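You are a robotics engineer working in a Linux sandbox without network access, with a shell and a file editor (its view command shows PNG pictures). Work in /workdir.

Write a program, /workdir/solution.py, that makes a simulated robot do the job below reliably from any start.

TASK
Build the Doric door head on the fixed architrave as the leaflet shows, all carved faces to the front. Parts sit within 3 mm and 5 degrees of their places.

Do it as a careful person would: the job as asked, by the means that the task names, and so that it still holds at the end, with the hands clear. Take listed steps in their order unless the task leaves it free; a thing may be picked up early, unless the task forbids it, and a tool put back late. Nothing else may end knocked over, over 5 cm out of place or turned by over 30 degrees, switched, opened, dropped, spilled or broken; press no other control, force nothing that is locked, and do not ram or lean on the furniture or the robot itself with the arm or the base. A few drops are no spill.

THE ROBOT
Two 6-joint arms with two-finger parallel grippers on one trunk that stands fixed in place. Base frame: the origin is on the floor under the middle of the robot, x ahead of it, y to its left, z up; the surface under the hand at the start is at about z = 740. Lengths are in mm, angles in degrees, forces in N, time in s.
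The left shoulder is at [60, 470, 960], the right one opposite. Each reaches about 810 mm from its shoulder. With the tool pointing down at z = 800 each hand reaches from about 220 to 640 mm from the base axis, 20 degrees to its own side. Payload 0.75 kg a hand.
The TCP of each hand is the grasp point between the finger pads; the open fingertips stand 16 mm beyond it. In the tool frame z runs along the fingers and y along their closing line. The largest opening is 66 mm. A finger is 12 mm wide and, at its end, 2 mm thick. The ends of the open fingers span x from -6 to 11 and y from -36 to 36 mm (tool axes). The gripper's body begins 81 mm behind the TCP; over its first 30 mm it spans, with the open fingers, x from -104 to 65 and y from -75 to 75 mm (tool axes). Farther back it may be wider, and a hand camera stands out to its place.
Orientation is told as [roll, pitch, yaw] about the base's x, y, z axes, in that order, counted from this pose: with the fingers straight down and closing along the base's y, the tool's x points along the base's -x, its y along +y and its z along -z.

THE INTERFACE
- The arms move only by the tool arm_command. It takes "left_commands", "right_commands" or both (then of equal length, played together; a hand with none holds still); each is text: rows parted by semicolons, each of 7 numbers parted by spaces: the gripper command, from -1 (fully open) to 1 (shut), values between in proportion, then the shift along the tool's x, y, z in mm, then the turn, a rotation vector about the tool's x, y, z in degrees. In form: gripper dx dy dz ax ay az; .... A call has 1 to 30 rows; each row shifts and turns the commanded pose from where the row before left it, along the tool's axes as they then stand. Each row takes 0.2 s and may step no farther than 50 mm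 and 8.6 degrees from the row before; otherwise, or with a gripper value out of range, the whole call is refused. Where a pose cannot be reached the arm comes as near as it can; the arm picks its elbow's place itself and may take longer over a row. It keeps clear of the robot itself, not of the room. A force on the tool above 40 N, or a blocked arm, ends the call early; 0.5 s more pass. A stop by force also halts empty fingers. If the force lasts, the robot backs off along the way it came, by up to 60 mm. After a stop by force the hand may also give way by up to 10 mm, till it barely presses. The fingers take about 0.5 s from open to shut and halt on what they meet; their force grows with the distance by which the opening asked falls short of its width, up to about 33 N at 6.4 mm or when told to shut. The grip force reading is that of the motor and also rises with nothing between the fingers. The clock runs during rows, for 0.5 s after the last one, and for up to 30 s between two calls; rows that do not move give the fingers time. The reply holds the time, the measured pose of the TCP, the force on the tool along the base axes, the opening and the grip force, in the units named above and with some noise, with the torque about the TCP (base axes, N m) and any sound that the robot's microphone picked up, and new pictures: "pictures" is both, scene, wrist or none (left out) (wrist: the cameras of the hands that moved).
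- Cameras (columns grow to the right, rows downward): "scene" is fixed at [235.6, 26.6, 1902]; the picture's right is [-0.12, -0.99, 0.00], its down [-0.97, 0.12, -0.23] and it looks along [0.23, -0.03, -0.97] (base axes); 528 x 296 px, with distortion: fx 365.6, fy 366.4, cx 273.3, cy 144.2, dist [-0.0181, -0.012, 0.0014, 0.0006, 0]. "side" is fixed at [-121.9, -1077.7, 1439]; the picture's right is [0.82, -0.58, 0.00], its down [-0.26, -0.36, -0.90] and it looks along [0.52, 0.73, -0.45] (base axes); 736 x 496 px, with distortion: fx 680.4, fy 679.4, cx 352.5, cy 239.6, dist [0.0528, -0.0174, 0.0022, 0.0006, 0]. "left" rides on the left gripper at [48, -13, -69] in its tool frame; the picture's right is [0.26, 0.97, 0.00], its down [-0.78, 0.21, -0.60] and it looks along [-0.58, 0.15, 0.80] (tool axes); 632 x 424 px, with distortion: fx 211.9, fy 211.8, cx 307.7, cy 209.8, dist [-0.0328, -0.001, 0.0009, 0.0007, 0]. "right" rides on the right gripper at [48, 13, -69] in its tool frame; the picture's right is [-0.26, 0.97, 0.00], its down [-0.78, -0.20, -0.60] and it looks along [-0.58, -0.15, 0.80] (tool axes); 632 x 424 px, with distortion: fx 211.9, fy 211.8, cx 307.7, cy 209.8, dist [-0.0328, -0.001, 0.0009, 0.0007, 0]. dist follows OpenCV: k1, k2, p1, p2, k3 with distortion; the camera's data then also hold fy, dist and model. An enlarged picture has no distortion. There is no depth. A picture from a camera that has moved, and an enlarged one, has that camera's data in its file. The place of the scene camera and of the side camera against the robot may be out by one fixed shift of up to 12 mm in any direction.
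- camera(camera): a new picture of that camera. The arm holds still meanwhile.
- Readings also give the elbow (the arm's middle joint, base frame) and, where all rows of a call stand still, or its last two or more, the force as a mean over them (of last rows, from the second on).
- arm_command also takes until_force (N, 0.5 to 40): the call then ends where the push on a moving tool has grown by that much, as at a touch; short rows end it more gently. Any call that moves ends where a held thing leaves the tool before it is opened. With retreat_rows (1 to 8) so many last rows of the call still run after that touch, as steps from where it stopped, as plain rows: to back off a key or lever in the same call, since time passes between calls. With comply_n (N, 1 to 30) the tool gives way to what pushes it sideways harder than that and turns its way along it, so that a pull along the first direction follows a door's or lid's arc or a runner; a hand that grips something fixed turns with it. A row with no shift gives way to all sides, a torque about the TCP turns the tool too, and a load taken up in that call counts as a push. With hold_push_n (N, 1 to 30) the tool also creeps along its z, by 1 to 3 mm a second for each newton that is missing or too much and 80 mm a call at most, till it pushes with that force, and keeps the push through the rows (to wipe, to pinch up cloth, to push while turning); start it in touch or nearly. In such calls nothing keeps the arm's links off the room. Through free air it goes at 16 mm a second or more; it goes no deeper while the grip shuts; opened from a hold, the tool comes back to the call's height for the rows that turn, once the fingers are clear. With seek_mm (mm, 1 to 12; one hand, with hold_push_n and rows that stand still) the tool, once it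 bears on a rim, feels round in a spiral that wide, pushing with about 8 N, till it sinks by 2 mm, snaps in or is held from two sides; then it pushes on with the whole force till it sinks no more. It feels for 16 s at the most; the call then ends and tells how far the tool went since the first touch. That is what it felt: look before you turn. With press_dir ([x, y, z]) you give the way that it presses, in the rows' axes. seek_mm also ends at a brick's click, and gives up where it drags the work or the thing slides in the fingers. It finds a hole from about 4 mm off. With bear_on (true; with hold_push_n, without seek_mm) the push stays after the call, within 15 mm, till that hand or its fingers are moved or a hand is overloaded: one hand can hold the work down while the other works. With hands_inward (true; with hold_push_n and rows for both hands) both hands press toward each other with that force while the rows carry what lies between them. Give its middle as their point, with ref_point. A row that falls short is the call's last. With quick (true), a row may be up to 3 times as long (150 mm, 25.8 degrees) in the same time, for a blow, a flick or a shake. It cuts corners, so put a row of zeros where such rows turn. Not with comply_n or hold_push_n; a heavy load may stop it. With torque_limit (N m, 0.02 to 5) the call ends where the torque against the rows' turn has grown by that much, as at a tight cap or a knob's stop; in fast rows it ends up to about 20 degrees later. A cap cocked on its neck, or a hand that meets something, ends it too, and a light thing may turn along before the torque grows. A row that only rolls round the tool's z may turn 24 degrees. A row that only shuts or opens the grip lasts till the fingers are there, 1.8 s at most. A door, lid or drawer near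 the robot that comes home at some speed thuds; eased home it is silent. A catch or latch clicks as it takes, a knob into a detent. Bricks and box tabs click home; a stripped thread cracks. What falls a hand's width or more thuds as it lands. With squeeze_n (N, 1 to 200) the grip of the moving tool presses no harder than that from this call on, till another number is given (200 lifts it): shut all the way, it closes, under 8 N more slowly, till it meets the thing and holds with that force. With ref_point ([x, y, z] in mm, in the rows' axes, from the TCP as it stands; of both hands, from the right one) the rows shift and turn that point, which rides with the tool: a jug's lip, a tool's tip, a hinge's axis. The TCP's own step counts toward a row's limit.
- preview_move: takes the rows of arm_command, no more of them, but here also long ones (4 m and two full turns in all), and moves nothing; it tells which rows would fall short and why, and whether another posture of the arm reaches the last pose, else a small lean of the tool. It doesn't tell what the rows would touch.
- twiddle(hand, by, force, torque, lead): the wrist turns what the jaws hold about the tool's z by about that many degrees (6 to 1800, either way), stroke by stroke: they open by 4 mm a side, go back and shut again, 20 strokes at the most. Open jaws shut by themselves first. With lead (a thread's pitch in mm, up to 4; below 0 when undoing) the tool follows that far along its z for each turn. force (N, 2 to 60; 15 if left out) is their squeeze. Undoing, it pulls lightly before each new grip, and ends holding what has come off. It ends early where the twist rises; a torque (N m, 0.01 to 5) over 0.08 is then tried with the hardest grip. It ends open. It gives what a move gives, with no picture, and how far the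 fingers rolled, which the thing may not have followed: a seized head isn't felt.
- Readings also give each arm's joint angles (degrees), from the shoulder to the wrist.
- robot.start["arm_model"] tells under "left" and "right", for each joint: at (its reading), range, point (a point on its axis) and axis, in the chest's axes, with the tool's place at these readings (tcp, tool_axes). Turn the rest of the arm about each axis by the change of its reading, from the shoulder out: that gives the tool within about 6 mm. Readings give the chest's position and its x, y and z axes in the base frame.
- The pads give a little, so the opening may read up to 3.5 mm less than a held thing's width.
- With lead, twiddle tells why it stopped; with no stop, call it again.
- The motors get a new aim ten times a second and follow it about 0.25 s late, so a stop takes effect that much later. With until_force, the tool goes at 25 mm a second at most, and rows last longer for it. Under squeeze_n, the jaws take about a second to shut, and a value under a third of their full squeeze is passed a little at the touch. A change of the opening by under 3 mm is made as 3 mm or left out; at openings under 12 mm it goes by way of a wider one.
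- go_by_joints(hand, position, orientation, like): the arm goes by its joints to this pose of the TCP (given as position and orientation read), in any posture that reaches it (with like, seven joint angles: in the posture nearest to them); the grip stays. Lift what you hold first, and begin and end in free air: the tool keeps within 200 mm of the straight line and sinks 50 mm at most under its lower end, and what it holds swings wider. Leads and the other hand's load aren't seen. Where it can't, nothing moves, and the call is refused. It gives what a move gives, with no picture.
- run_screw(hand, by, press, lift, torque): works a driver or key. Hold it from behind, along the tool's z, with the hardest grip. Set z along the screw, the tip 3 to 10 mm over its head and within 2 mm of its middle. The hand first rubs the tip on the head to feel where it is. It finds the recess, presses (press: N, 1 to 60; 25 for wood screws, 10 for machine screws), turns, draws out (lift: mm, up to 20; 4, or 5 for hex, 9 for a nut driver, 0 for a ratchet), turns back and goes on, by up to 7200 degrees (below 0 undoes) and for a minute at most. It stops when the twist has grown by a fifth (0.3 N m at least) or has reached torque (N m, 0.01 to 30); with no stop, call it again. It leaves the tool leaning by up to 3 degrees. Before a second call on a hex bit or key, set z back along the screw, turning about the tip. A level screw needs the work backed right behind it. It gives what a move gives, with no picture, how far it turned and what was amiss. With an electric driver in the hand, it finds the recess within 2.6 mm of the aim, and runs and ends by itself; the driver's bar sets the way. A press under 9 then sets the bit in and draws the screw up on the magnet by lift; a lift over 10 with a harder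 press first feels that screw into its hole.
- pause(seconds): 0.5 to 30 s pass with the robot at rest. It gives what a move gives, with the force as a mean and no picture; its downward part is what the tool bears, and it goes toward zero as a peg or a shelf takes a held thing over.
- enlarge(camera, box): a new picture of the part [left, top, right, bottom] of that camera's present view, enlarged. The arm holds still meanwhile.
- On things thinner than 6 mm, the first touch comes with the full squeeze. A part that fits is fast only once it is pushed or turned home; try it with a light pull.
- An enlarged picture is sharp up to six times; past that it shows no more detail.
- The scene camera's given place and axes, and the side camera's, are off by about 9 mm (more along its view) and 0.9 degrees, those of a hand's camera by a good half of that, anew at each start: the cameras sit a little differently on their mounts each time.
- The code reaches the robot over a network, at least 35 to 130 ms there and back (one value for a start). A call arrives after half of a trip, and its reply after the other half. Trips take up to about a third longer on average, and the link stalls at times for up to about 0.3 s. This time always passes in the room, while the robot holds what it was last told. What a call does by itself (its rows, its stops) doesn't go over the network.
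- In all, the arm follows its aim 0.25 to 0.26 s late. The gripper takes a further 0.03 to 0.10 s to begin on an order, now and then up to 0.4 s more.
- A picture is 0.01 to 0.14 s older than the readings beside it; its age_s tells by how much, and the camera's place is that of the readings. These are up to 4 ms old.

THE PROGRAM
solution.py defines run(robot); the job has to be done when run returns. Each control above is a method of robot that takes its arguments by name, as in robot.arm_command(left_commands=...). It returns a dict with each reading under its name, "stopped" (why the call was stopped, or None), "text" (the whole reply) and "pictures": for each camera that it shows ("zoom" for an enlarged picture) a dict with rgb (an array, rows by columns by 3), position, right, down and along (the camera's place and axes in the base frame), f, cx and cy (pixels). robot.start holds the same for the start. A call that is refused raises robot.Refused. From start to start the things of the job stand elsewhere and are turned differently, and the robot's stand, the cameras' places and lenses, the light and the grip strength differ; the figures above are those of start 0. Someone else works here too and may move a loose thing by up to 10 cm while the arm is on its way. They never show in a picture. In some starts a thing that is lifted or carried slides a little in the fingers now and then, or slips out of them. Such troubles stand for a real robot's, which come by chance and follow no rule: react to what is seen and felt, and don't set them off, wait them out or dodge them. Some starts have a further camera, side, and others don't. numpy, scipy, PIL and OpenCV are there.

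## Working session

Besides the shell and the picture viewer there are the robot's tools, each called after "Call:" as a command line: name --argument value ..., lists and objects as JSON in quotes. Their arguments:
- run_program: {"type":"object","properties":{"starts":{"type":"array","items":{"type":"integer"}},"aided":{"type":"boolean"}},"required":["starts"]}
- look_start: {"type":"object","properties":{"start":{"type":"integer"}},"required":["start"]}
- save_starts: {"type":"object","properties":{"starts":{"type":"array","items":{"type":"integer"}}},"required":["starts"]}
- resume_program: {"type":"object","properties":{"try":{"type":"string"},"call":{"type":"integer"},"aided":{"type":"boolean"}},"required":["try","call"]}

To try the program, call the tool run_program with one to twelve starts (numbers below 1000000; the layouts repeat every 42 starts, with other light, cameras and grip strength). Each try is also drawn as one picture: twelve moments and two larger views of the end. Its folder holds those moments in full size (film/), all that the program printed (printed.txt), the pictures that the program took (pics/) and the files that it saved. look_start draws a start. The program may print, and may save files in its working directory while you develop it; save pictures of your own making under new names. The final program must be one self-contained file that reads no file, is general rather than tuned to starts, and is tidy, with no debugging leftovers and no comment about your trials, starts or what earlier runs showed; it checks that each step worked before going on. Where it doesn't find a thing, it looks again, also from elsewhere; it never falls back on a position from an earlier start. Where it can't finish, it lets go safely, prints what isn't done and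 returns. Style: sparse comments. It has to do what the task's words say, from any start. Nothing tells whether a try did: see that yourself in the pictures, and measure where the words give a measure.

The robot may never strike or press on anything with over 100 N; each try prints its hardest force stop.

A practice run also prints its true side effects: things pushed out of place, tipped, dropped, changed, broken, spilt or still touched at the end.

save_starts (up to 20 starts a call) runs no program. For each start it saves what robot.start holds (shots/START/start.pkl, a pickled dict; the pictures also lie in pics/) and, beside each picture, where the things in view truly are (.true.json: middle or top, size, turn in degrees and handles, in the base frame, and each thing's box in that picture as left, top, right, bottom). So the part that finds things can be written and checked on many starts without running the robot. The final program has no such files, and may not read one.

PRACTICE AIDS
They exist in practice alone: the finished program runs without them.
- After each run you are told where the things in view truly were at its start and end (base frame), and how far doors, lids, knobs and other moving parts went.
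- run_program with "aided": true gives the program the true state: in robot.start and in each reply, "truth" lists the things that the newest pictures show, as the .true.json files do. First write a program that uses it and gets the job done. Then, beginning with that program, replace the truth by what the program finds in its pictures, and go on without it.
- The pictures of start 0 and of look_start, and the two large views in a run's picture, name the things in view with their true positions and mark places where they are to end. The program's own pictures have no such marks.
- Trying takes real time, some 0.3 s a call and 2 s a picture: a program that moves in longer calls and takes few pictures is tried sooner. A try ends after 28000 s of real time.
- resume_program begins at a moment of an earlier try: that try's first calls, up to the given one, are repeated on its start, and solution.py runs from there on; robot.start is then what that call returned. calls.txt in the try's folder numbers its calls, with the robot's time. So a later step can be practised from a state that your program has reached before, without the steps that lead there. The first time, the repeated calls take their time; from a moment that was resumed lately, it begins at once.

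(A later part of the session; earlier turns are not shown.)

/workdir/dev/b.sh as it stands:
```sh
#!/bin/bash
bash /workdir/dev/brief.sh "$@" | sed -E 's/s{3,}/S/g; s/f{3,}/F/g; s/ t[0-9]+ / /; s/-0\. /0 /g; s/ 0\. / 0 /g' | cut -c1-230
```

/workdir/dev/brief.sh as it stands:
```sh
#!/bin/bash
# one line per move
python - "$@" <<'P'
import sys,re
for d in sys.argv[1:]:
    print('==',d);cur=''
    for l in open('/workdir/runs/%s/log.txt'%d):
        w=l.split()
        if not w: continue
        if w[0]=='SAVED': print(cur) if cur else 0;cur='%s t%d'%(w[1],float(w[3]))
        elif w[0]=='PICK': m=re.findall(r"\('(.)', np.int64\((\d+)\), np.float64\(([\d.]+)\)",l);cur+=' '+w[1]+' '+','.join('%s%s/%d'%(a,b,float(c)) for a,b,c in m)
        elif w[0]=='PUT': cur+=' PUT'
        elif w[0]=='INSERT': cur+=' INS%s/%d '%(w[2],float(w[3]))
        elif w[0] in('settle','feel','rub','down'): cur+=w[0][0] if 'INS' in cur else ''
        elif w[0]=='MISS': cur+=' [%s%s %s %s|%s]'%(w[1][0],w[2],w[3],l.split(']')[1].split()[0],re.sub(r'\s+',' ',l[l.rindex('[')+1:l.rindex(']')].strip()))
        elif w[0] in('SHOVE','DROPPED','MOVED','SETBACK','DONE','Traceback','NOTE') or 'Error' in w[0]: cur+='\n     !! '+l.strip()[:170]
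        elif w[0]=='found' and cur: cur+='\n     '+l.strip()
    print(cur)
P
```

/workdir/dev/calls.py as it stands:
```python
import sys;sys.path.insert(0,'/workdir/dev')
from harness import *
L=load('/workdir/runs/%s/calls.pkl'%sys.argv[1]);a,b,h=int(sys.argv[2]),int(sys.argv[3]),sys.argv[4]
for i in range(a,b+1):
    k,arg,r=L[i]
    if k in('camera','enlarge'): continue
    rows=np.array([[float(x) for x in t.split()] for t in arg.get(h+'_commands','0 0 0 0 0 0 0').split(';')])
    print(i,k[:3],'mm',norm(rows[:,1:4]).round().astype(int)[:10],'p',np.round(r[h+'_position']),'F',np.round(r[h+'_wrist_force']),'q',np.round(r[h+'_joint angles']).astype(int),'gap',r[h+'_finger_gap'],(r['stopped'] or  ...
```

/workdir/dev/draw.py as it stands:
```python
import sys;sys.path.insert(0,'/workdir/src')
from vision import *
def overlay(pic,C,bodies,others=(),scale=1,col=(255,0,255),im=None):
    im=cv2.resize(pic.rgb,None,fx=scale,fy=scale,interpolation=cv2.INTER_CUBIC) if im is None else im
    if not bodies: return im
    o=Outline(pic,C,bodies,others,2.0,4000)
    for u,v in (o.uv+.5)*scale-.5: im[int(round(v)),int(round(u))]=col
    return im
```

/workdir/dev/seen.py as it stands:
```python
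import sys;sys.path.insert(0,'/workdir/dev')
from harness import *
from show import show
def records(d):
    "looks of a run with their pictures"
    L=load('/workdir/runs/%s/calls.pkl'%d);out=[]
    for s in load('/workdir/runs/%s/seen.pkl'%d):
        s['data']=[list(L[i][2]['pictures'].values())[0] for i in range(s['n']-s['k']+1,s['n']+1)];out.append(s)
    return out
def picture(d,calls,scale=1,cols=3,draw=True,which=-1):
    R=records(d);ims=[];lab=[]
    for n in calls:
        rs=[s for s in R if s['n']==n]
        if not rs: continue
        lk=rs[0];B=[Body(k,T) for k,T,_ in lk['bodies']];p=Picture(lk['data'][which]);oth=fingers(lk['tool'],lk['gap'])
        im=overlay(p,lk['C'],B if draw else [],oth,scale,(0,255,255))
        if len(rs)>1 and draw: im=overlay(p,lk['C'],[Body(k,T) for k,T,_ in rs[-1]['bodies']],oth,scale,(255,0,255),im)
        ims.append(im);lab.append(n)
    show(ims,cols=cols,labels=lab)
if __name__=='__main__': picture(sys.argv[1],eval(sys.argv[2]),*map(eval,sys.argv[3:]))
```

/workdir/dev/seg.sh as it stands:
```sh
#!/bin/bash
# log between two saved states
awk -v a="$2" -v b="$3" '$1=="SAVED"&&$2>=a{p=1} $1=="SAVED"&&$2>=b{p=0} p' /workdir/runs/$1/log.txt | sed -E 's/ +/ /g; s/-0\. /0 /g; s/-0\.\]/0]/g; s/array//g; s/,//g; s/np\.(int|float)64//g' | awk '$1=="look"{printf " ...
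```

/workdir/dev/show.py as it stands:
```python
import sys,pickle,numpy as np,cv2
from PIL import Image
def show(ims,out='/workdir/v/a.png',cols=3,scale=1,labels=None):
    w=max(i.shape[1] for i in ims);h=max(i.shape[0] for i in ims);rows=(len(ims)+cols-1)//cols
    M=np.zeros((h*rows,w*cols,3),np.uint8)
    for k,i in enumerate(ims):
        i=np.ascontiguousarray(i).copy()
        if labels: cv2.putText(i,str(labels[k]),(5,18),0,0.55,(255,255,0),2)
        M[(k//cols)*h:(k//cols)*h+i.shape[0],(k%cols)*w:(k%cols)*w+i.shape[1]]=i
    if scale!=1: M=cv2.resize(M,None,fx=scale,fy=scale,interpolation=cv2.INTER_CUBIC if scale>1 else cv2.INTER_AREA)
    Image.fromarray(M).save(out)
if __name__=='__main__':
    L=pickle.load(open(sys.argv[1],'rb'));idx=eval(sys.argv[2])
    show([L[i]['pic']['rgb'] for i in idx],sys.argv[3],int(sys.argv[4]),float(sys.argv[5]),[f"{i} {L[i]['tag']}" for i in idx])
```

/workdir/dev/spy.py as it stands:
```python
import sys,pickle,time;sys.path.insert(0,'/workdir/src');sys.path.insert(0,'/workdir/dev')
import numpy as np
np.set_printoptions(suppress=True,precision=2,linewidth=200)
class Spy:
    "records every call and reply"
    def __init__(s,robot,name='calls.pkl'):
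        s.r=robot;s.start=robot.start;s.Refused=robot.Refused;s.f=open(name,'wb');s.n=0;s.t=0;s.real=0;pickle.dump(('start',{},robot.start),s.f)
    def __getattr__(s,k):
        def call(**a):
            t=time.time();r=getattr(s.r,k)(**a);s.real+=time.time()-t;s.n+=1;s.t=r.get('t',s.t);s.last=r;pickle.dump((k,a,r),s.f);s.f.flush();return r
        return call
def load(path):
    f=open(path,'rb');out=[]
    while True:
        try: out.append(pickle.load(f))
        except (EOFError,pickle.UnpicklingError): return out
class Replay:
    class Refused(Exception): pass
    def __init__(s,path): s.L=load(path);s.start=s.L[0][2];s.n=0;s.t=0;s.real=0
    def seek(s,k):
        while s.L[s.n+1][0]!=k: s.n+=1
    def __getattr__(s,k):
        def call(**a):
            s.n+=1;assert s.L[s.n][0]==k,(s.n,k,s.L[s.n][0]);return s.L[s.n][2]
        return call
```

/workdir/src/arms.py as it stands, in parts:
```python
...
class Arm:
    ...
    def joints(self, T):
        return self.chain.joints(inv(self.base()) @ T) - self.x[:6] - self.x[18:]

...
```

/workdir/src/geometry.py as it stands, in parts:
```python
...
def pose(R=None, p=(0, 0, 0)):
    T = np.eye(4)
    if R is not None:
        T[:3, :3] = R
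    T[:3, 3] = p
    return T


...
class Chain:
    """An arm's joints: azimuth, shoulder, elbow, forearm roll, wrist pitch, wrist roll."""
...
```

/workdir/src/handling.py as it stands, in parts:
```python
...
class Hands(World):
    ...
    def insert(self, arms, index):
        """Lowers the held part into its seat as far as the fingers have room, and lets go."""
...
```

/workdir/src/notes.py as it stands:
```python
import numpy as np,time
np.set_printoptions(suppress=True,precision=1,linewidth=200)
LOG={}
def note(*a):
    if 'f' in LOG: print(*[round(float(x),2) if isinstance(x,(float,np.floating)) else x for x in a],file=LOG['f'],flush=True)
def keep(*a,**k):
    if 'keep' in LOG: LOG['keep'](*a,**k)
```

```bash
cd /workdir; bash dev/b.sh 032_start23 | tail -42
```

```text
271 panel r690/33 PUT
289 panel l76/33 INS0/20 SFd [p0 0.58 0.6|-0.7 0.2 0.4 0 0.7 -0.4]
320 [p0 0.46 0.48|1.9 0.3 0.7 -0.3 -2.7 0.] [p1 0.44 0.42|-5.6 -2.6 -0.7 -1. 2.6 -1.9] [p2 0.49 0.51|2.5 -1.2 0.5 -0.7 -2.1 -1.7]
328 band l162/42 PUT
346 band l12/42,r187/42 INS0/0 SFrd [b0 0.64 0.67|0.6 0.3 0.1 -0.3 -0.1 -0.3] [b0 0.5 0.5|-0.1 0.9 -0.2 0.1 0 -0.2]
391 dentil l33/28 INS1/0 Sffd [d1 0.41 0.44|-0.3 0.2 -0.4 0 0.8 0.5]
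420 dentil r33/28 INS7/0 ssFd [d7 0.29 0.34|-1.8 1.1 3.8 -0.3 -0.7 -1.] [d7 0.34 0.39|0.7 0.3 -0.9 0.6 0.7 -0.]
448 dentil l33/28 INS0/0 SFd [d0 0.4 0.44|0.4 0.2 -0.9 -0.5 0.4 0.5]
478 dentil r33/28
     !! SETBACK 482 the dentil is not where it was
     found dentil 0.32 [ 385.7 -153.5  751.5] [ 0  0 -97.]
498 t804
500 dentil l45/28 INS3/0 SFr INS3/0 SFrd [d3 0.42 0.42|0.6 -0.3 0.2 -0.3 -1.1 0.]
552 dentil r41/28 INS4/0 Sffd [d4 0.3 0.34|-1. 0.2 1.2 -0.7 0.4 -1.1]
579 dentil r41/28 INS5/0 SFr
     !! SETBACK 604 the dentil does not sit well in the hand PUT
     found dentil 0.42 [388.9 156.1 753.9] [-77.4 -54.8  54.8]
     found dentil 0.4 [ 511.1 -130.   754.1] [-126.7   -1.3 -126.7]
630 [b0 0.18 0.22|-13.6 2.8 2.3 0.7 1.7 4.7] [b0 0.19 0.2|0. 0 0. 0 0. 0.] [b0 0.14 0.18|0. 0 0. 0 0. 0.] [b0 0.14 0.16|-4.1 0.5 1. -0.2 -0.2 -1.6]
     !! SETBACK 645 the band is not seen in its seat
     found band 0.54 [461.9  50.4 761. ] [ 69.2 -69.5 -69.5]
     found dentil 0.17 [491.8 100.7 751.5] [-148.4 -101.8   0 ]
661 [d3 0.04 0.19|-0.1 2.8 18.1 0 -0.2 -0.7] [d3 0.06 0.18|0. 0 0. 0 0. 0.]
     !! SETBACK 667 the dentil is not seen in its seat
683 [d4 0.04 0.22|-0.7 4.8 -7.4 0.6 0 -1.4] [d4 0.02 0.11|0. 0 0. 0 0. 0.]
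     !! SETBACK 689 the dentil is not seen in its seat
705 t1095
707 t1103
714 t1121
717 t1133
     !! MOVED band [461.7  57.6 764.5] [15.7 17.4  3.4]
     !! SETBACK 718 a part has been moved
     found band 0.55 [461.9  41.5 761. ] [ 69.2 -69.5 -69.5]
     found dentil 0.18 [491.8 100.7 751.5] [-148.9 -101.1   0 ]
734 t1144
736 t1160
742 t1175
759 t1230
     !! MOVED dentil [421.3 209.6 777.2] [0.4 0.4 0.4]
     !! SETBACK 760 a part has been moved
     !! DONE stopped
760 t1230
```

View /workdir/runs/032_start23/film.png

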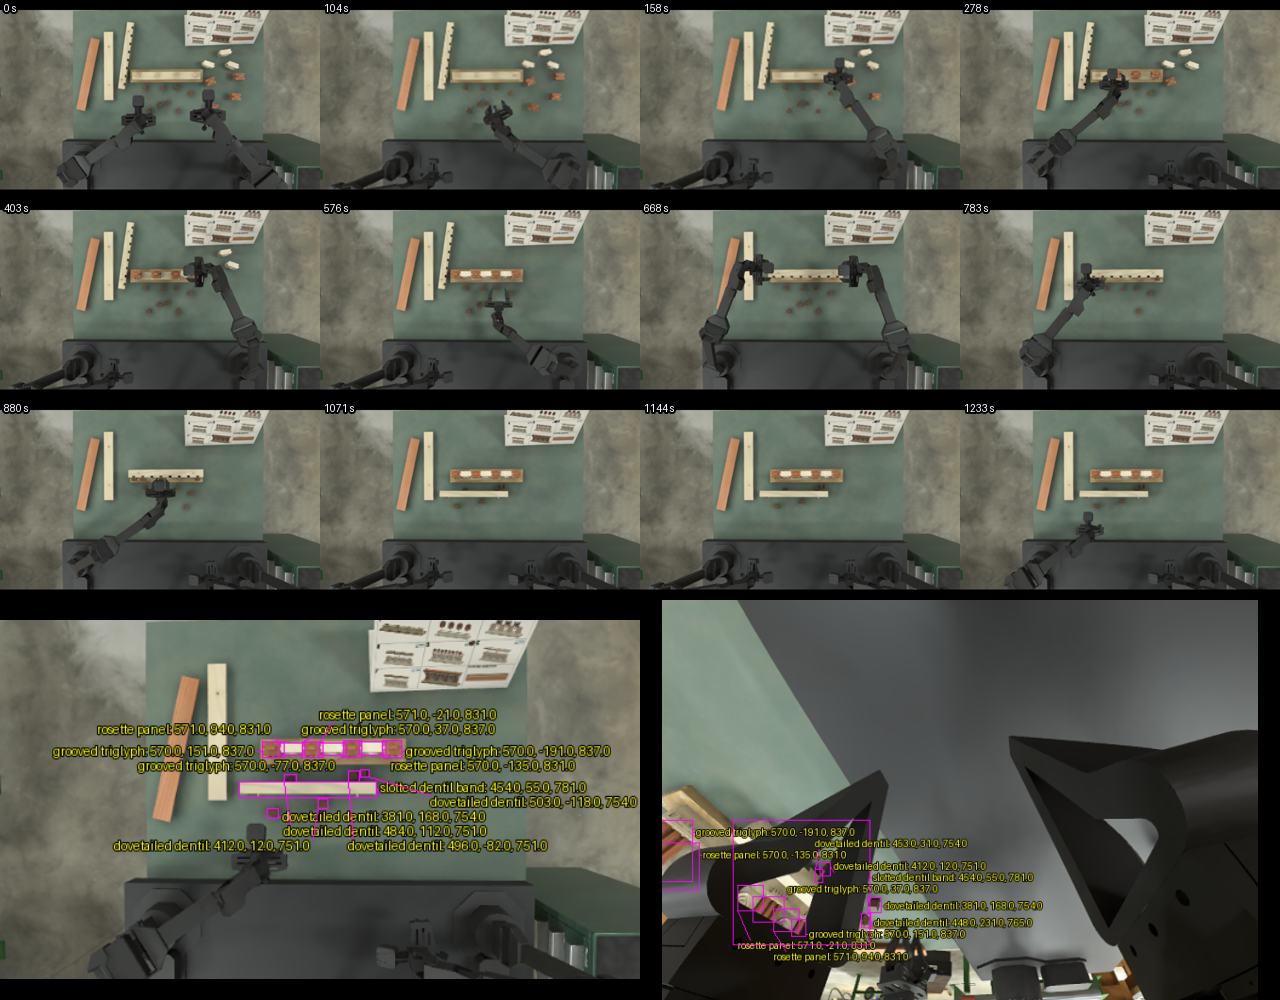

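```bash
cd /workdir; bash dev/seg.sh 032_start23 579 630 | cut -c1-200 | head -90
```

```text
SAVED 579 t 918.6 real 661.36 cpu 121.56
PLAN dentil 5 3.76 14.97 1.85 1.91 False
PICK dentil [ 385.7 -153.9 751.5] [('r' (41) (28.0) ([ 0. -13. 15.]) ([ 0.6 -0.1 -0.8]))]
L0.94/0.43 #582  refit dentil 0.41 111 [ 0.3 -0.1 -0.4 -0.1 0 -0.3]
 settle r [ 0.5 0 0.5 0.2 -0.1 -0.2] 0.35
 gaps [26.9]
L0.61/0.44 #586  refit dentil 0.4 79 [-1.7 0.1 1.5 -0.4 -1.1 -0.1]
 refit dentil 0.4 79 [-1.7 0.1 1.5 -0.4 -1.1 -0.1]
L1.08/0.42 #589  refit dentil 0.26 79 [-1.4 -0.1 1. 0 -1.2 -0.1]
 refit dentil 0.28 306 [-0.6 -0.2 0.6 0.4 -3.3 -0.2]
 refit dentil 0.45 44 [ 6.7 -0.6 -6.7 -0.4 16.3 0.2]
 refit dentil 0.3 225 [ 1.6 0.1 -0.2 0.7 -3.2 -0.3]
INSERT dentil 5 0
 settle r [ 0.4 -0.6 1.4 0.3 -0.1 -0.6] 0.64
L0.47/0.42 #592  refit dentil 0.24 83 [0 0.1 0 0.1 -1.3 -0.1]
 refit dentil 0.24 338 [-0.4 -0.2 0.3 -0.1 0.8 -0.2]
 refit dentil 0.42 44 [ 8.5 -0.5 -10. -0.3 24. 0. ]
 refit dentil 0.26 253 [ 1.2 0.1 0.2 -0.2 -4.8 -0.2]
 settle r [ 0.7 -0.6 0 0.3 0.4 -0.1] 1.32
 settle r [ 0.7 -0.9 -0.2 0.1 0.3 -0.1] 1.77
 settle r [ 0.4 -0.8 -0.3 -0.2 0 0.2] 1.61
 settle r [ 0.3 -0.8 -0.3 0. 0 0 ] 1.58
 feel r [ 0.4 -0.8 -4.3 0. 0 0 ]
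 feel r [-1.5 -1.2 -4.6 -0.1 0.5 0.3]
 feel r [ 0.8 -1.3 -3.6 0.6 0 0.2]
 feel r [ 0.5 -1.2 -3.5 0.4 0 0.3]
 feel r [ 1.2 -1.3 -2.5 0.2 -0.5 0.2]
 feel r [-0.2 -1.3 -3.3 0.3 0.1 0.4]
 feel r [ 0.8 -1. -2.7 0.7 0 0.2]
 rub [([ 3.4 1.7 10.  1.5 -1.2 0.1])]
L0.35/0.45 #604  refit dentil 0.29 80 [-0.7 0. 0.4 -0.2 1.3 0.1]
 refit dentil 0.26 333 [ 0.4 0.3 -0.4 -0.2 1.4 0.1]
 refit dentil 0.55 44 [ 9.8 -0.6 -11.3 -0.4 24.4 -0.3]
 refit dentil 0.42 186 [ 2. 0.2 -1.2 -0.1 -0.8 -0.1]
SETBACK 604 the dentil does not sit well in the hand
L0.42/0.3 #606  refit dentil 0.51 45 [ 0.1 -0.1 -0.1 -0.1 0.3 0 ]
PUT dentil [429.1 0 740. ] [ 0. 0. -90.]
L1.09/0.09 #608  refit dentil 0.72 42 [ 2.2 -0.2 -0.8 -0.3 2.8 -0.1]
L1.09/0.21 #614  refit dentil 0.39 99 [-4.6 0.1 -0.4 0 0. -0.8]
 stays band 0 0.21 305.0
 stays dentil 1 0.1 42.0
 stays dentil 0 0.06 41.0
 stays dentil 3 0.16 38.0
 stays dentil 4 0.17 37.0
 stays dentil 7 0.1 42.0
 still corona 0.81 0.07 0.07
 still crown 0.41 0.03 0.06
 still dentil 0.05 6.66 16.52
 still dentil 0.29 0.5 1.24
 still dentil 0.34 1.33 0.58
 found dentil 0.42 [388.9 156.1 753.9] [-77.4 -54.8 54.8]
 found dentil 0.4 [ 511.1 -130. 754.1] [-126.7 -1.3 -126.7]
```

```bash
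cd /workdir; python dev/calls.py 032_start23 590 612 right | cut -c1-220
```

```text
590 arm mm [3 5 5 0] p [534. -95. 923.] F [-7. -6.  2.] q [ 46  37   0  67 -30  54  58] gap 26.9 
593 arm mm [1 0] p [534. -95. 923.] F [-8. -8.  0.] q [ 46  37   0  67 -29  54  58] gap 26.9 
594 arm mm [1 0] p [535. -95. 924.] F [-8. -8. -1.] q [ 46  38   0  66 -29  54  58] gap 26.9 
595 arm mm [2 0] p [535. -95. 924.] F [-8. -6. -1.] q [ 46  38   0  66 -29  54  58] gap 26.9 
596 arm mm [4 4 0] p [537. -94. 924.] F [-9. -8.  6.] q [ 46  38   0  66 -30  54  59] gap 26.9 
597 arm mm [3 1 0] p [535. -94. 923.] F [-7. -5.  5.] q [ 46  38   0  66 -29  55  58] gap 26.9 
598 arm mm [1 1 0] p [535. -94. 923.] F [-2.  1.  8.] q [ 46  38   0  66 -29  55  58] gap 26.9 
599 arm mm [1 1 0] p [534. -94. 922.] F [-4. -2.  8.] q [ 46  38   0  66 -28  55  58] gap 26.9 
600 arm mm [2 1 0] p [536. -94. 922.] F [-9. -5.  7.] q [ 46  38   0  66 -29  55  58] gap 26.9 
601 arm mm [2 1 0] p [535. -94. 922.] F [-8. -4.  8.] q [ 46  38   0  66 -29  55  58] gap 26.9 
602 arm mm [ 2  3 14  4  2 14  1  4  2 14] p [532. -97. 909.] F [-5. -4. -0.] q [ 46  39   0  66 -29  55  58] gap 26.9 
605 arm mm [14  8  8  8  8  0  0] p [527. -96. 928.] F [ 4.  5. -9.] q [ 46  38   0  63 -27  60  55] gap 26.9 
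607 arm mm [13 16 10 13 14 31 19 23 28 29] p [404.   4. 796.] F [-4. -8.  3.] q [ 70  53   0  76 -74  57 120] gap 26.9 
609 arm mm [14  9 11  0] p [388.  10. 767.] F [-2. -8.  5.] q [ 72  57   0  76 -78  58 126] gap 26.9 
610 arm mm [3 4 3 0] p [389.  10. 759.] F [-2. -9.  4.] q [ 72  58   0  75 -78  57 126] gap 26.9 
611 arm mm [4] p [389.  10. 759.] F [ 1.  3. -2.] q [ 72  58   0  75 -78  57 126] gap 26.9 
612 arm mm [0 0 0] p [389.  10. 759.] F [-0.  2. -1.] q [ 72  58   0  75 -78  57 126] gap 38.1 
```

```bash
cd /workdir; python dev/seen.py 032_start23 "[586,589,592,604,606,608]" 0.68 3; ls -la v/a.png
```

```text
-rw-r--r-- 1 agent agent 1146391 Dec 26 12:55 v/a.png
```

View /workdir/v/a.png

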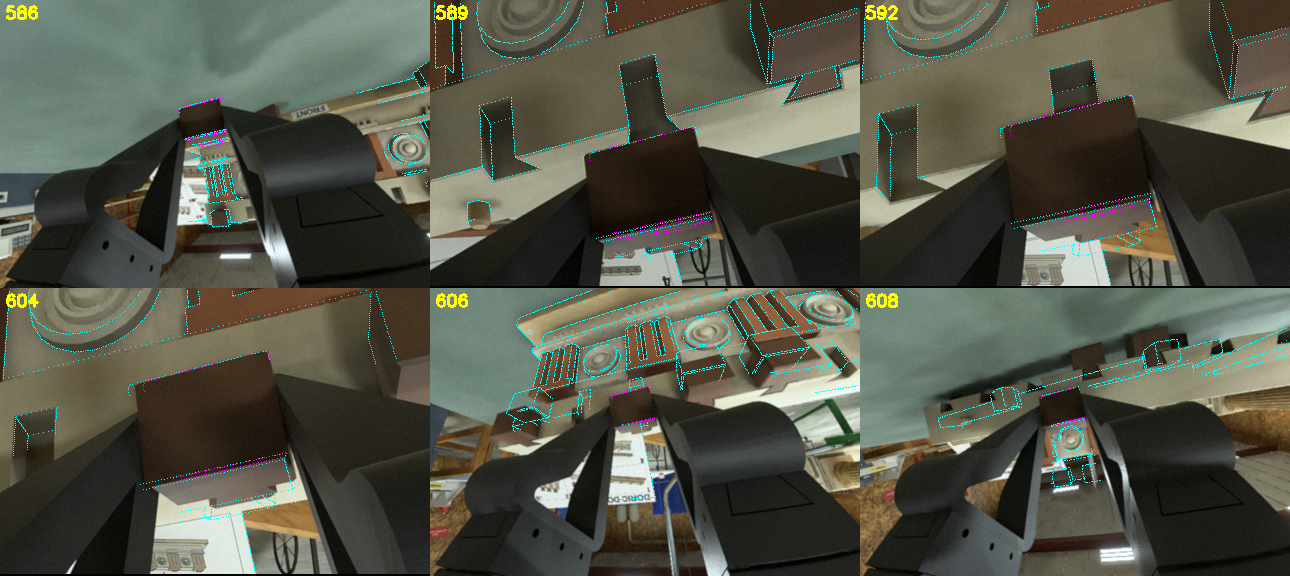

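```bash
cd /workdir; for s in 22 24 27; do echo == $s; bash dev/b.sh 032_start$s | grep -B2 -A4 -E "SETBACK" | cut -c1-200; done
```

```text
== 22
341 band l108/42 PUT
360 band l10/42,r183/42
     !! SETBACK 374 in row 5 (left hand): the held thing left the tool; the commanded pose is now the measured one PUT
404 band l16/42,r191/42 INS0/0 SFr INS0/0 SFrd [b0 0.63 0.65|0 -0.9 0.2 0 -0.7 -0.2] [b0 0.52 0.52|0.1 0.1 0 0.2 -0.3 -0.]
474 dentil l33/28 INS1/0 SFrd [d1 0.37 0.4|-0.8 -0.4 2. -0.2 -1.3 -0.]
506 dentil r33/28 INS6/0 Sffd [d6 0.36 0.38|-1.3 0.2 2.8 0.1 -1.3 0.8] [d6 0.44 0.47|0.5 -0.1 -0.4 0.1 1.3 -0.1]
536 dentil r35/28 INS5/0 ssffdd [d5 0.33 0.34|-1. 0.1 1.6 0.3 -0.1 -0.1]
--
732 corona l16/58,r183/58 INS0/0 SFrd [c0 0.59 0.62|-0.1 1.3 0.4 0 -0.1 0.] [c0 0.52 0.52|1. 0.8 -0.1 0.1 0 0.1]
783 crown l162/57 PUT
     !! SETBACK 794 in row 5 (left hand): the force on the tool passed its limit at 40 N (the readings are from after the stop); t PUT
823 crown l172/57 PUT
842 crown l16/57,r183/57 INS0/0 SFd [c0 0.58 0.61|0.3 1.1 0.6 0.1 0.4 -0.1] [c0 0.48 0.53|0.4 -0.7 1.2 0.1 0.1 -0.1]
     !! DONE {'triglyph': 0, 'panel': 0, 'band': 0, 'dentil': 0, 'corona': 0, 'crown': 0}
892 t1352
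== 24
237 panel r239/33 INS1/36 Sffd [p1 0.58 0.57|-0.5 -0.5 1. -0.5 0.2 0.7]
266 panel r690/33
     !! SETBACK 270 the panel is not where it was
     found panel 0.63 [ 614.9 -308.   772.5] [ 0   0  -80.8]
287 t453
289 panel r221/33 PUT
305 panel l74/33 INS0/28 SFd [p0 0.49 0.5|-0.2 0.4 0.7 0.4 -0.1 -0.8]
--
600 dentil r41/28 INS4/0 SFd [d4 0.41 0.44|-0.2 0.2 0.9 0.4 -1.5 0.1]
627 dentil l45/28
     !! SETBACK 638 the dentil cannot be seated as it is held PUT
664 dentil l47/28 INS3/0 SFd [d3 0.38 0.4|-0.6 -0.5 -0.2 -0.1 1.5 -0.3]
692 [d2 0.35 0.37|0.4 -0.5 -0.8 0 0.7 -0.4] [d0 0.37 0.42|0.2 0.3 -0.6 0 1.4 0.2] [d1 0.36 0.41|-0.4 -0.2 -0.6 -0.2 1.6 0.2] [d3 0.36 0.4|-0.2 -0.8 -0.7 -0.3 2.5 0.5] [d4 0.36 0.38|1. 0.5 -0.3 0 -0.7 
699 corona l168/58 PUT
718 corona l14/58,r183/58 INS0/0 SFd [c0 0.54 0.55|0.4 1.4 0 -0.1 0 -0.2] [c0 0.55 0.56|0.5 0.9 0.1 -0.1 -0.1 -0.1]
== 27
45 t120
     !! MOVED triglyph [ 513.2 -289.9  779. ] [2. 2. 2.]
     !! SETBACK 46 a part has been moved
     found triglyph 0.48 [ 467.1 -230.4  779. ] [  0    0  -131.2]
61 t129
63 dentil r29/28 PUT
78 triglyph r5/52 INS3/0 Sffd [t3 0.5 0.51|0.2 0.2 -0.3 0.2 0 -0.]
--
365 [p0 0.5 0.52|0.8 0.6 0.6 -0.2 -2.1 -0.2] [p1 0.5 0.5|0.7 0.2 0.5 0.8 -1.5 -0.2] [p2 0.52 0.5|1.7 -1.2 0.3 -1. -1.7 -1.2]
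373 band l158/42 PUT
     !! SETBACK 382 in row 5 (left hand): the force on the tool passed its limit at 40 N (the readings are from after the stop); t PUT
410 band l14/42,r185/42 INS0/0 SFd [b0 0.6 0.62|0.2 0 -0.1 -0.2 0 -0.] [b0 0.61 0.64|0.9 1.5 -0.6 0 -0.1 0.2]
453 dentil l33/28 INS0/0 SFd [d0 0.4 0.45|0.2 -0.2 -1. -0.5 1.2 -0.3]
484 dentil l33/28 INS1/0 SFd [d1 0.4 0.42|0.2 0.1 -0.8 0.3 0.7 0.6]
517 dentil r35/28 INS5/0 Sffd [d5 0.42 0.45|0.2 -0.4 -0.3 -0.6 -0.4 -0.1]
--
636 dentil l39/28 INS2/0 Sffd [d2 0.39 0.42|1.1 -0.2 -1. -0.3 0.2 0.2]
664 dentil l45/28 INS3/0 Sffddrdrdr [d3 0.21 0.44|0.4 -0.8 7.8 -1.2 -1.6 0.] [d3 0.14 0.4|1. -0.7 8. -1.2 -4.8 -0.2] [d3 0.2 0.4|1.3 -0.6 7.4 -1.2 -3.5 0.3]
     !! SETBACK 702 the dentil is not seated
717 dentil l50/28 INS3/0 SFdd [d3 0.46 0.49|-0.4 -0.1 -0.3 0 1.6 0.1]
750 [d3 0.35 0.35|-0.5 -0.5 0.4 -0.6 -0.2 -0.2] [d0 0.37 0.36|-0.4 -0.2 0 0.7 0 -0.6] [d1 0.36 0.42|0.8 0 -0.7 0.3 1.6 -0.2] [d2 0.32 0.33|-0.6 -0.3 1.1 0.2 -1.5 -0.1] [d4 0.35 0.36|0.8 0.7 -0.1 0 -0.
758 corona l168/58 PUT
781 corona l16/58,r183/58 INS0/0 SFd [c0 0.59 0.62|0. 0.7 0.7 -0.1 0.3 0.1] [c0 0.57 0.59|1.6 0.2 -0.5 0.1 0.1 0.2]
```

```bash
cd /workdir; python dev/calls.py 032_start22 789 797 left | cut -c1-200; echo; python dev/calls.py 032_start27 378 385 left | cut -c1-200; echo; bash dev/seg.sh 032_start27 373 410 | cut -c1-160 | head -24; echo; bash dev/seg.sh 032_start27 664 717 | cut -c1-160 | head -48
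```

```text
789 arm mm [7 7 7 0] p [725. 445. 768.] F [-12.   1.   3.] q [ 2 59  0 56  1 34  0] gap 66.1 
790 arm mm [3 0] p [726. 443. 771.] F [-13.  -0.   2.] q [ 2 59  0 55  2 34 -1] gap 66.1 
791 arm mm [0 0 0] p [727. 444. 771.] F [-4. -1.  3.] q [ 2 59  0 55  2 34 -1] gap 57.0 
792 arm mm [24  9  9 14  9  0  0] p [721. 443. 803.] F [ 3. -0. -8.] q [ 2 55  0 56  2 39 -2] gap 57.0 
794 arm mm [12 12 12 12 12 12  9 12 12 12] p [713. 444. 807.] F [-2.  1. -2.] q [ 2 54  0 56  2 42 -1] gap 57.0 stopped in row 5 
795 arm mm [21  9  9  9  9  0  0] p [711. 443. 840.] F [  5.  -0. -10.] q [ 2 52  0 54  2 47 -1] gap 57.0 
797 go_ mm [0] p [710. 444. 838.] F [ 9.  0. -2.] q [ 2 52  0 54  1 47 -1] gap 57.0 

378 arm mm [4 7 7 7 7 7 0] p [714. 225. 773.] F [-11.   5.   4.] q [ 24  65   0  46 -26  33  40] gap 54.3 
379 arm mm [0 0 0] p [714. 225. 773.] F [-11.   4.   3.] q [ 24  65   0  46 -26  33  40] gap 41.4 
380 arm mm [25  9  9  9 14  0  0] p [711. 227. 804.] F [ 3. -2. -9.] q [ 24  61   0  47 -24  37  37] gap 41.4 
382 arm mm [10 10 10 10 10 10  6 10 10  9] p [703. 231. 800.] F [-10.   5.  -1.] q [ 24  61   0  47 -22  40  35] gap 41.4 stopped in row 5 
383 arm mm [21  9  9  9  9  0  0] p [701. 232. 832.] F [ 6. -2. -8.] q [ 24  58   0  47 -21  44  33] gap 41.4 
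385 go_ mm [0] p [701. 232. 832.] F [-5.  3. -2.] q [ 24  58   0  47 -21  44  33] gap 41.4 

SAVED 373 t 591.2 real 396.33 cpu 69.73
PLAN band [3.7 inf] [1. 1.]
PICK band [729.1 247.2 762.5] [('l' (158) (42.0) ([ 0. 0. 26.]) ([ 0.6 0  -0.8]))]
L1.21/0.59 #377  refit band 0.72 201 [ 0.1 -0.5 0.2 0. -0.1 -0.1]
 settle l [ 0.2 -0.7 0.5 0.1 -0.2 -0.1] 0.47
 gaps [41.4]
L0.81/0.64 #381  refit band 0.64 136 [ 0.5 0.7 0.1 0.3 -0.3 -0.1]
PUT band [330. -89.1 740. ] [ 0. 0. -89.8]
SETBACK 382 in row 5 (left hand): the force on the tool passed its limit at 40 N (the readings are from after the stop); t
L0.75/0.46 #384  refit band 0.58 138 [0. 0.2 0.3 0.1 0. 0. ]
PUT band [330. 90.9 740. ] [ 0. 0. -89.8]
L0.92/0.58 #389  refit band 0.66 136 [ 0.1 0.2 -0.4 0.1 0.2 0.2]
L0.85/0.58 #395  refit band 0.79 193 [-0.9 1.8 0.1 0 0 0.3]
 stays triglyph 0 0.44 96.0
 stays triglyph 3 0.4 96.0
 stays triglyph 1 0.49 96.0
 stays panel 1 0.68 61.0
 stays panel 2 0.71 66.0
 stays panel 0 0.49 75.0
 stays triglyph 2 0.47 95.0
 still corona 0.71 0.05 0.11
 still band 0.69 0.2 0.12
 still crown 0.64 0.08 0.05
 still dentil 0.34 0.29 1.09

SAVED 664 t 945.4 real 703.31 cpu 99.44
PLAN dentil 3 3.7 15.23 1.56 2.14 False
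PICK dentil [502.5 -36.9 751.5] [('l' (45) (28.0) ([ 0. -13. 15.]) ([ 0.7 -0.2 -0.6]))]
L1.11/0.53 #667  refit dentil 0.56 132 [ 0.1 0.1 -0.3 0 0 -0.8]
 settle l [-0.1 1.9 -1.8 0.2 0.1 0.5] 1.16
 settle l [-1.1 0. -1.4 -0.1 0. 0.2] 0.89
 gaps [27.0]
L0.56/0.54 #672  refit dentil 0.62 59 [ 0.3 0.4 -0.2 2.1 6.7 -0.1]
L0.99/0.49 #675  refit dentil 0.39 58 [ 0.2 0. 0.1 0. 0.1 -0.1]
 refit dentil 0.5 173 [ 1.3 0.4 -0.2 0.2 -1.8 0.3]
INSERT dentil 3 0
 settle l [ 1. 0.7 0.6 -0.4 0. 0 ] 1.02
 settle l [ 0.2 -0.4 0.9 -0.4 0. 0 ] 0.4
L0.37/0.49 #679  refit dentil 0.46 54 [-0.9 -0.1 0.4 -0.4 1. 0. ]
 refit dentil 0.42 199 [-0.2 0 0. 0.3 1. -0.2]
 refit dentil 0.5 56 [ 0.5 -0.1 -1.8 -0.7 9.7 0.1]
 refit dentil 0.56 201 [-0.7 0.1 1.6 0.7 -8.9 0.3]
 settle l [ 0.6 -0.3 0.5 -0.3 -0.8 -0.4] 1.3
 settle l [-0.4 0 -0.5 -0.1 -0.5 -0.5] 0.79
 feel l [-0.4 0 -4.5 -0.1 -0.5 -0.5]
 feel l [-0.3 -0.5 3.3 -0.4 -0.1 0.2]
L0.34/0.47 #683  refit dentil 0.47 55 [-1.1 -0.3 0.2 -0.1 1.1 -0.2]
 refit dentil 0.43 204 [-1.1 0.1 -0.2 0.2 2.1 -0.5]
 in [([ 2.6 -0.2 4.2 -0.5 -3.4 0.9])]
 down [([ 0.4 0.6 -8.5 0.8 0.6 -0.2])]
 down [([-0.1 1.  -8.3 1.  0.7 -0.2])]
 rub [([ 1.4 1.8 14.9 1.3 0.4 0 ])]
 down [([0  1.7 -7.6 1.3 1.  -0.4])]
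 rub [([ 1.4 1.9 15.7 1.3 0.7 -0.3])]
 down [([-0.2 2.  -6.6 1.1 1.3 -0.7])]
 rub [([ 1.3 2.  16.6 1.1 1.2 -0.6])]
L0.6/0.52 #692  refit dentil 0.44 56 [ 1.1 0.3 -0.1 0. -0.7 -0.2]
 refit dentil 0.41 202 [-1.1 -0.2 0.2 -0.3 -0.1 -0.2]
 refit dentil 0.48 56 [ 3.1 0.4 -2.5 -0.3 9.1 -0.6]
 refit dentil 0.54 201 [ -0.6 0.5 2.3 0. -11.9 0.7]
 in [([-1.7 0.6 16.8 1.3 3.9 -0.9])]
L0.44/0.43 #696  refit dentil 0.21 131 [ 0.4 -0.5 0. 0 0.3 0.2]
 refit dentil 0.44 128 [ 0.1 -0.6 7.6 -1.2 -1.6 0. ]
 MISS dentil 3 0.21 1.79 [ 0.4 -0.5 0. 0 0.3 0.2] 0.44 31.03 [ 0.4 -0.8 7.8 -1.2 -1.6 0. ]
L1.07/0.44 #699  refit dentil 0.14 60 [0 -0.4 0. 0. 0 0.1]
 refit dentil 0.44 54 [ 0. -0.6 7.1 -1.3 -2.1 -0.1]
 refit dentil 0.4 178 [ 0.1 0.1 0.5 0.1 -2.7 -0.1]
 MISS dentil 3 0.14 -3.49 [ 0. 0. 0 0. 0. 0.] 0.4 34.76 [ 1. -0.7 8. -1.2 -4.8 -0.2]
L0.82/0.44 #702  refit dentil 0.22 43 [ 0.1 -0.2 0.1 0 0.1 0.1]
 refit dentil 0.2 154 [ 0. -0.2 0.1 0 -0.3 0.1]
 refit dentil 0.39 45 [ 0.7 -0.6 5.9 -0.2 0. 0.3]
 refit dentil 0.4 159 [-0.1 0.2 1.2 -0.9 -3.5 0. ]
 MISS dentil 3 0.2 0.42 [ 0.1 -0.4 0.1 0 -0.2 0.2] 0.4 32.49 [ 1.3 -0.6 7.4 -1.2 -3.5 0.3]
```

```bash
cd /workdir; cat dev/calls.py; cat dev/harness.py; cat dev/joints.py; grep -n "^382 \|^ *382" runs/032_start27/calls.txt | cut -c1-900
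```

```text
import sys;sys.path.insert(0,'/workdir/dev')
from harness import *
L=load('/workdir/runs/%s/calls.pkl'%sys.argv[1]);a,b,h=int(sys.argv[2]),int(sys.argv[3]),sys.argv[4]
for i in range(a,b+1):
    k,arg,r=L[i]
    if k in('camera','enlarge'): continue
    rows=np.array([[float(x) for x in t.split()] for t in arg.get(h+'_commands','0 0 0 0 0 0 0').split(';')])
    print(i,k[:3],'mm',norm(rows[:,1:4]).round().astype(int)[:10],'p',np.round(r[h+'_position']),'F',np.round(r[h+'_wrist_force']),'q',np.round(r[h+'_joint angles']).astype(int),'gap',r[h+'_finger_gap'],(r['stopped'] or '')[:17])
import sys,os,time,traceback;sys.path.insert(0,'/workdir/dev')
from spy import *
import notes
from job import *
from draw import overlay
class Stop(Exception): pass
def start(robot,spy=True,base=0,until=None,limit=99):
    r=Spy(robot) if spy else robot;notes.LOG['f']=open('log.txt','w');n=[0];f=open('seen.pkl','wb')
    def keep(tag,pics,C=None,bodies=None,extra=None):
        if tag=='state':
            save(pics,r,base)
            if until and until(pics): raise Stop
            return
        if tag=='setback':
            note('SETBACK',r.n+base,str(pics).replace('a move was stopped: stopped ','')[:110]);n[0]+=1
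            if not isinstance(pics,Setback): note(traceback.format_exc())
            if n[0]>=limit: raise Stop
            return
        if tag=='survey': cv2.imwrite('survey%d.jpg'%r.n,overlay(pics,C,bodies)[...,::-1]);return
        d=dict(tag=tag,n=r.n,k=len(pics),C=C,bodies=[(b.kind,b.T.copy(),b.seat) for b in bodies])
        if tag=='look': d.update(arm=extra.name,tool=extra.tool(),gap=extra.gap,q=extra.q,x=extra.x,held=bodies.index(extra.held) if extra.held else None);notes.note('   #',r.n)
        pickle.dump(d,f);f.flush()
    notes.LOG['keep']=keep
    return r
def save(J,r,base=0):
    J.robot=None;s=J.__dict__.pop('sight',None);pickle.dump(J,open('state%d.pkl'%(r.n+base),'wb'));J.robot=r;J.sight=s;note('SAVED',r.n+base,'t',r.t,'real',r.real,'cpu',time.process_time())
def restore(path,r):
    J=pickle.load(open(path,'rb'));J.robot=r
    for b in J.bodies: b.shape=SHAPES[b.kind];b.__dict__.setdefault('doubtful',False)
    if 'eye' not in J.__dict__:
        first=pickle.load(open(os.path.dirname(path)+'/calls.pkl','rb'))[2]
        if 'scene' in first['pictures']: J.eye=vec(*first['pictures']['scene']['position'])
    for k,v in Job(R0).__dict__.items(): J.__dict__.setdefault(k,v)
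    for a in J.both: a.calibrated=True
    return J
class R0: start=pickle.load(open('/workdir/shots/0/start.pkl','rb'))
def drive(robot,state=None,limit=14,until=None,before=None):
    base=int(state.split('state')[-1][:-4]) if state else 0;r=start(robot,True,base,until,limit)
    J=restore('/workdir/runs/'+state,r) if state else Job(r)
    try:
        if before: before(J)
        J.work();J.finish();note('DONE',J.undone())
    except Stop: note('DONE stopped')
    except Exception: note(traceback.format_exc())
    save(J,r,base)
def dropper(p,seed=0,kinds=None,lo=0.1):
    "practice only: lets carried parts fall, to exercise the recovery"
    def before(J):
        import random
        R=random.Random(seed+int(abs(J.robot.start['left_position'][0])*10));cls=type(J);carry=cls.carry;follow=cls.follow;S={}
        def my_carry(self,arms,T):
            S['on']=arms if R.random()<p and (not kinds or arms[0].held.kind in kinds) else None
            try: return carry(self,arms,T)
            finally: S['on']=None
        def my_follow(self,paths,rest=1,learn=1.0):
            arms=S.get('on')
            if not arms or rest!=2 or arms[0] not in paths: return follow(self,paths,rest,learn)
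            S['on']=None;n=len(paths[arms[0]]);k=max(1,int(R.uniform(lo,1.05)*n));arm=R.choice(arms)
            follow(self,{a:P[:k] for a,P in paths.items()},0)
            body=arm.held;note('DROPPED',body.kind,body.middle,k,n)
            held={a:a.held for a in self.both}
            for a in self.both: a.held=None
            self.grip({arm:66},3);self.grip({arm:0},1)
            for a in self.both: a.held=held[a]
            raise Setback('test drop')
        cls.carry=my_carry;cls.follow=my_follow
    return before
import sys;sys.path.insert(0,'/workdir/dev')
from replay import *
np.set_printoptions(precision=2)
d,a,b=sys.argv[1],int(sys.argv[2]),int(sys.argv[3])
J,r=replay(d,a)
import arms as A
orig=A.Arms.send
def send(self,aims,rest=1,**o):
    before={m:(m.q.copy(),m.aim.copy()) for m in aims}
    try: orig(self,aims,rest,**o)
    finally:
        if r.n>=a:
            for m in aims:
                q0,a0=before[m]
                print(r.n,m.name[0],'dAim',m.aim-a0,'dq',m.q-q0,'lag',m.aim-m.q-m.sag(m.q),'b',m.bias[:3], 'F',np.round(r.L[r.n][2][m.name+'_wrist_force']))
        if r.n>=b: print(J.both[0].q,J.both[1].q);sys.exit()
A.Arms.send=send
J.step()
382:382 615.1 s arm_command
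```

```bash
cd /workdir; cat > dev/rows.py <<'E'
import sys;sys.path.insert(0,'/workdir/dev')
from harness import *
L=load('/workdir/runs/%s/calls.pkl'%sys.argv[1]);i,h=int(sys.argv[2]),sys.argv[3]
k,arg,r=L[i]
rows=np.array([[float(x) for x in t.split()] for t in arg[h+'_commands'].split(';')])
j=i-1
while h+'_position' not in L[j][2]: j-=1
p=L[j][2];ch=Chain(vec(60,470 if h=='left' else -470,960))
ro,pi,ya=p[h+'_orientation'];T=pose(rz(ya)@ry(pi)@rx(ro)@DOWN,p[h+'_position']);print(ch.joints(T),T[:3,3])
for w in rows[:int(sys.argv[4])]:
    T=T@pose(rot(w[4:]),w[1:4]);print(w[1:].round(1),T[:3,3],ch.joints(T))
print(r['text'][:900]); print('t',p['t'],r['t'])
E
python dev/rows.py 032_start27 382 left 9; python dev/rows.py 032_start22 794 left 9 | head -12
```

```text
[-24.5  61.1  47.3  23.8  36.8 -37. ] [711.3 226.9 803.6]
[-6.3 -0.  -7.4 -0.1  0.  -0. ] [711.4 226.8 813.3] [-24.5  60.2  47.   23.4  37.9 -36.5]
[-6.2  0.1 -7.8 -0.  -0.  -0. ] [711.3 226.9 823.3] [-24.5  59.3  47.   22.9  38.9 -35.8]
[-6.1  0.2 -7.9 -0.  -0.  -0. ] [711.  227.1 833.3] [-24.5  58.3  46.9  22.4  39.8 -35.3]
[-6.   0.2 -8.  -0.  -0.  -0. ] [710.6 227.3 843.3] [-24.5  57.4  46.9  22.   40.8 -34.7]
[-5.  -2.7 -8.7  0.2  0.   0.2] [708.9 224.6 853.2] [-24.8  56.4  46.8  21.6  41.7 -34.1]
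[-5.7  0.3 -8.2 -0.   0.  -0. ] [708.1 224.9 863.1] [-24.8  55.4  46.8  21.2  42.7 -33.6]
[-0.5  0.5 -6.3 -0.1  0.6  0.3] [704.6 225.5 868.3] [-24.8  54.4  47.5  20.8  43.5 -33. ]
[-4.8 -0.6 -8.5  0.1  0.   0.1] [703.  224.9 878. ] [-24.9  53.4  47.6  20.3  44.4 -32.4]
[-4.1 -1.5 -8.5  0.2  0.   0.3] [700.8 223.4 887.2] [-25.1  52.4  47.8  19.9  45.1 -31.8]
t: 615.1
left_position: [703.4, 231.2, 799.5]
left_orientation: [1.6, -36.5, -2.8]
left_wrist_force: [-9.8, 4.6, -0.6]
left_moment: [0.08, 0.16, 0.07]
left_finger_gap: 41.4
left_gripper_force: 28.9
left_joint angles: [24.5, 61.0, 0.0, 47.2, -22.4, 40.0, 35.4]
left_elbow: [325.0, 349.0, 1053.9]
right_position: [59.1, -243.3, 938.7]
right_orientation: [0.0, -0.7, 90.0]
right_wrist_force: [-0.7, 2.1, 1.0]
right_moment: [-0.08, -0.02, -0.01]
right_finger_gap: 64.6
right_gripper_force: 0.1
right_joint angles: [90.3, -20.5, 0.0, 134.8, 0.0, 65.1, 0.3]
right_elbow: [60.0, -518.9, 1262.0]
left joints allow a turn about the tool's z of: [210.0, -140.0]
chest position: [0.0, -0.2, 959.9]
chest axes: [[1.0, 0.0, -0.0001], [0.0, 1.0, 0.0], [0.0001, 0.0, 1.0]]
stops so far: 1, the hardest at 40 N
stopped in row 5 (left hand): the force on the tool passed its limit at 40 N (the readings are from after
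t 613.2 615.1
[-2.  55.  55.9 -1.8 38.5  1.4] [721.2 443.  803.3]
[ -5.6  -0.6 -10.5   0.1  -0.    0.1] [720.7 442.6 815.2] [-2.  53.8 56.  -1.8 39.7  1.4]
[ -5.7  -0.2 -10.8   0.    0.    0. ] [720.1 442.6 827.4] [-2.  52.6 55.9 -1.8 41.   1.4]
[ -5.5  -0.2 -10.9   0.    0.    0. ] [719.3 442.7 839.6] [-2.  51.4 55.8 -1.7 42.3  1.3]
[ -5.2  -0.2 -11.    0.    0.    0. ] [718.3 442.7 851.7] [-2.  50.2 55.7 -1.7 43.6  1.3]
[ -5.   -0.2 -11.1   0.    0.    0. ] [716.9 442.8 863.8] [-2.  49.  55.6 -1.7 44.9  1.3]
[ -4.7  -0.2 -11.2   0.    0.    0. ] [715.3 442.8 875.9] [-2.  47.8 55.5 -1.7 46.2  1.3]
[ 0.2 -1.1 -8.8  0.1  0.6  0.3] [710.6 442.  883.4] [-2.1 46.6 56.1 -1.7 47.4  1.5]
[ -4.   -2.4 -11.3   0.4   0.   -0.1] [708.4 439.9 895.2] [-2.2 45.4 56.1 -2.1 48.7  1.6]
[ -3.5  -2.6 -11.    0.2   0.    0.3] [705.9 437.8 906.5] [-2.3 44.2 56.1 -2.2 49.8  1.8]
t: 1213.7
left_position: [712.8, 443.7, 807.3]
```

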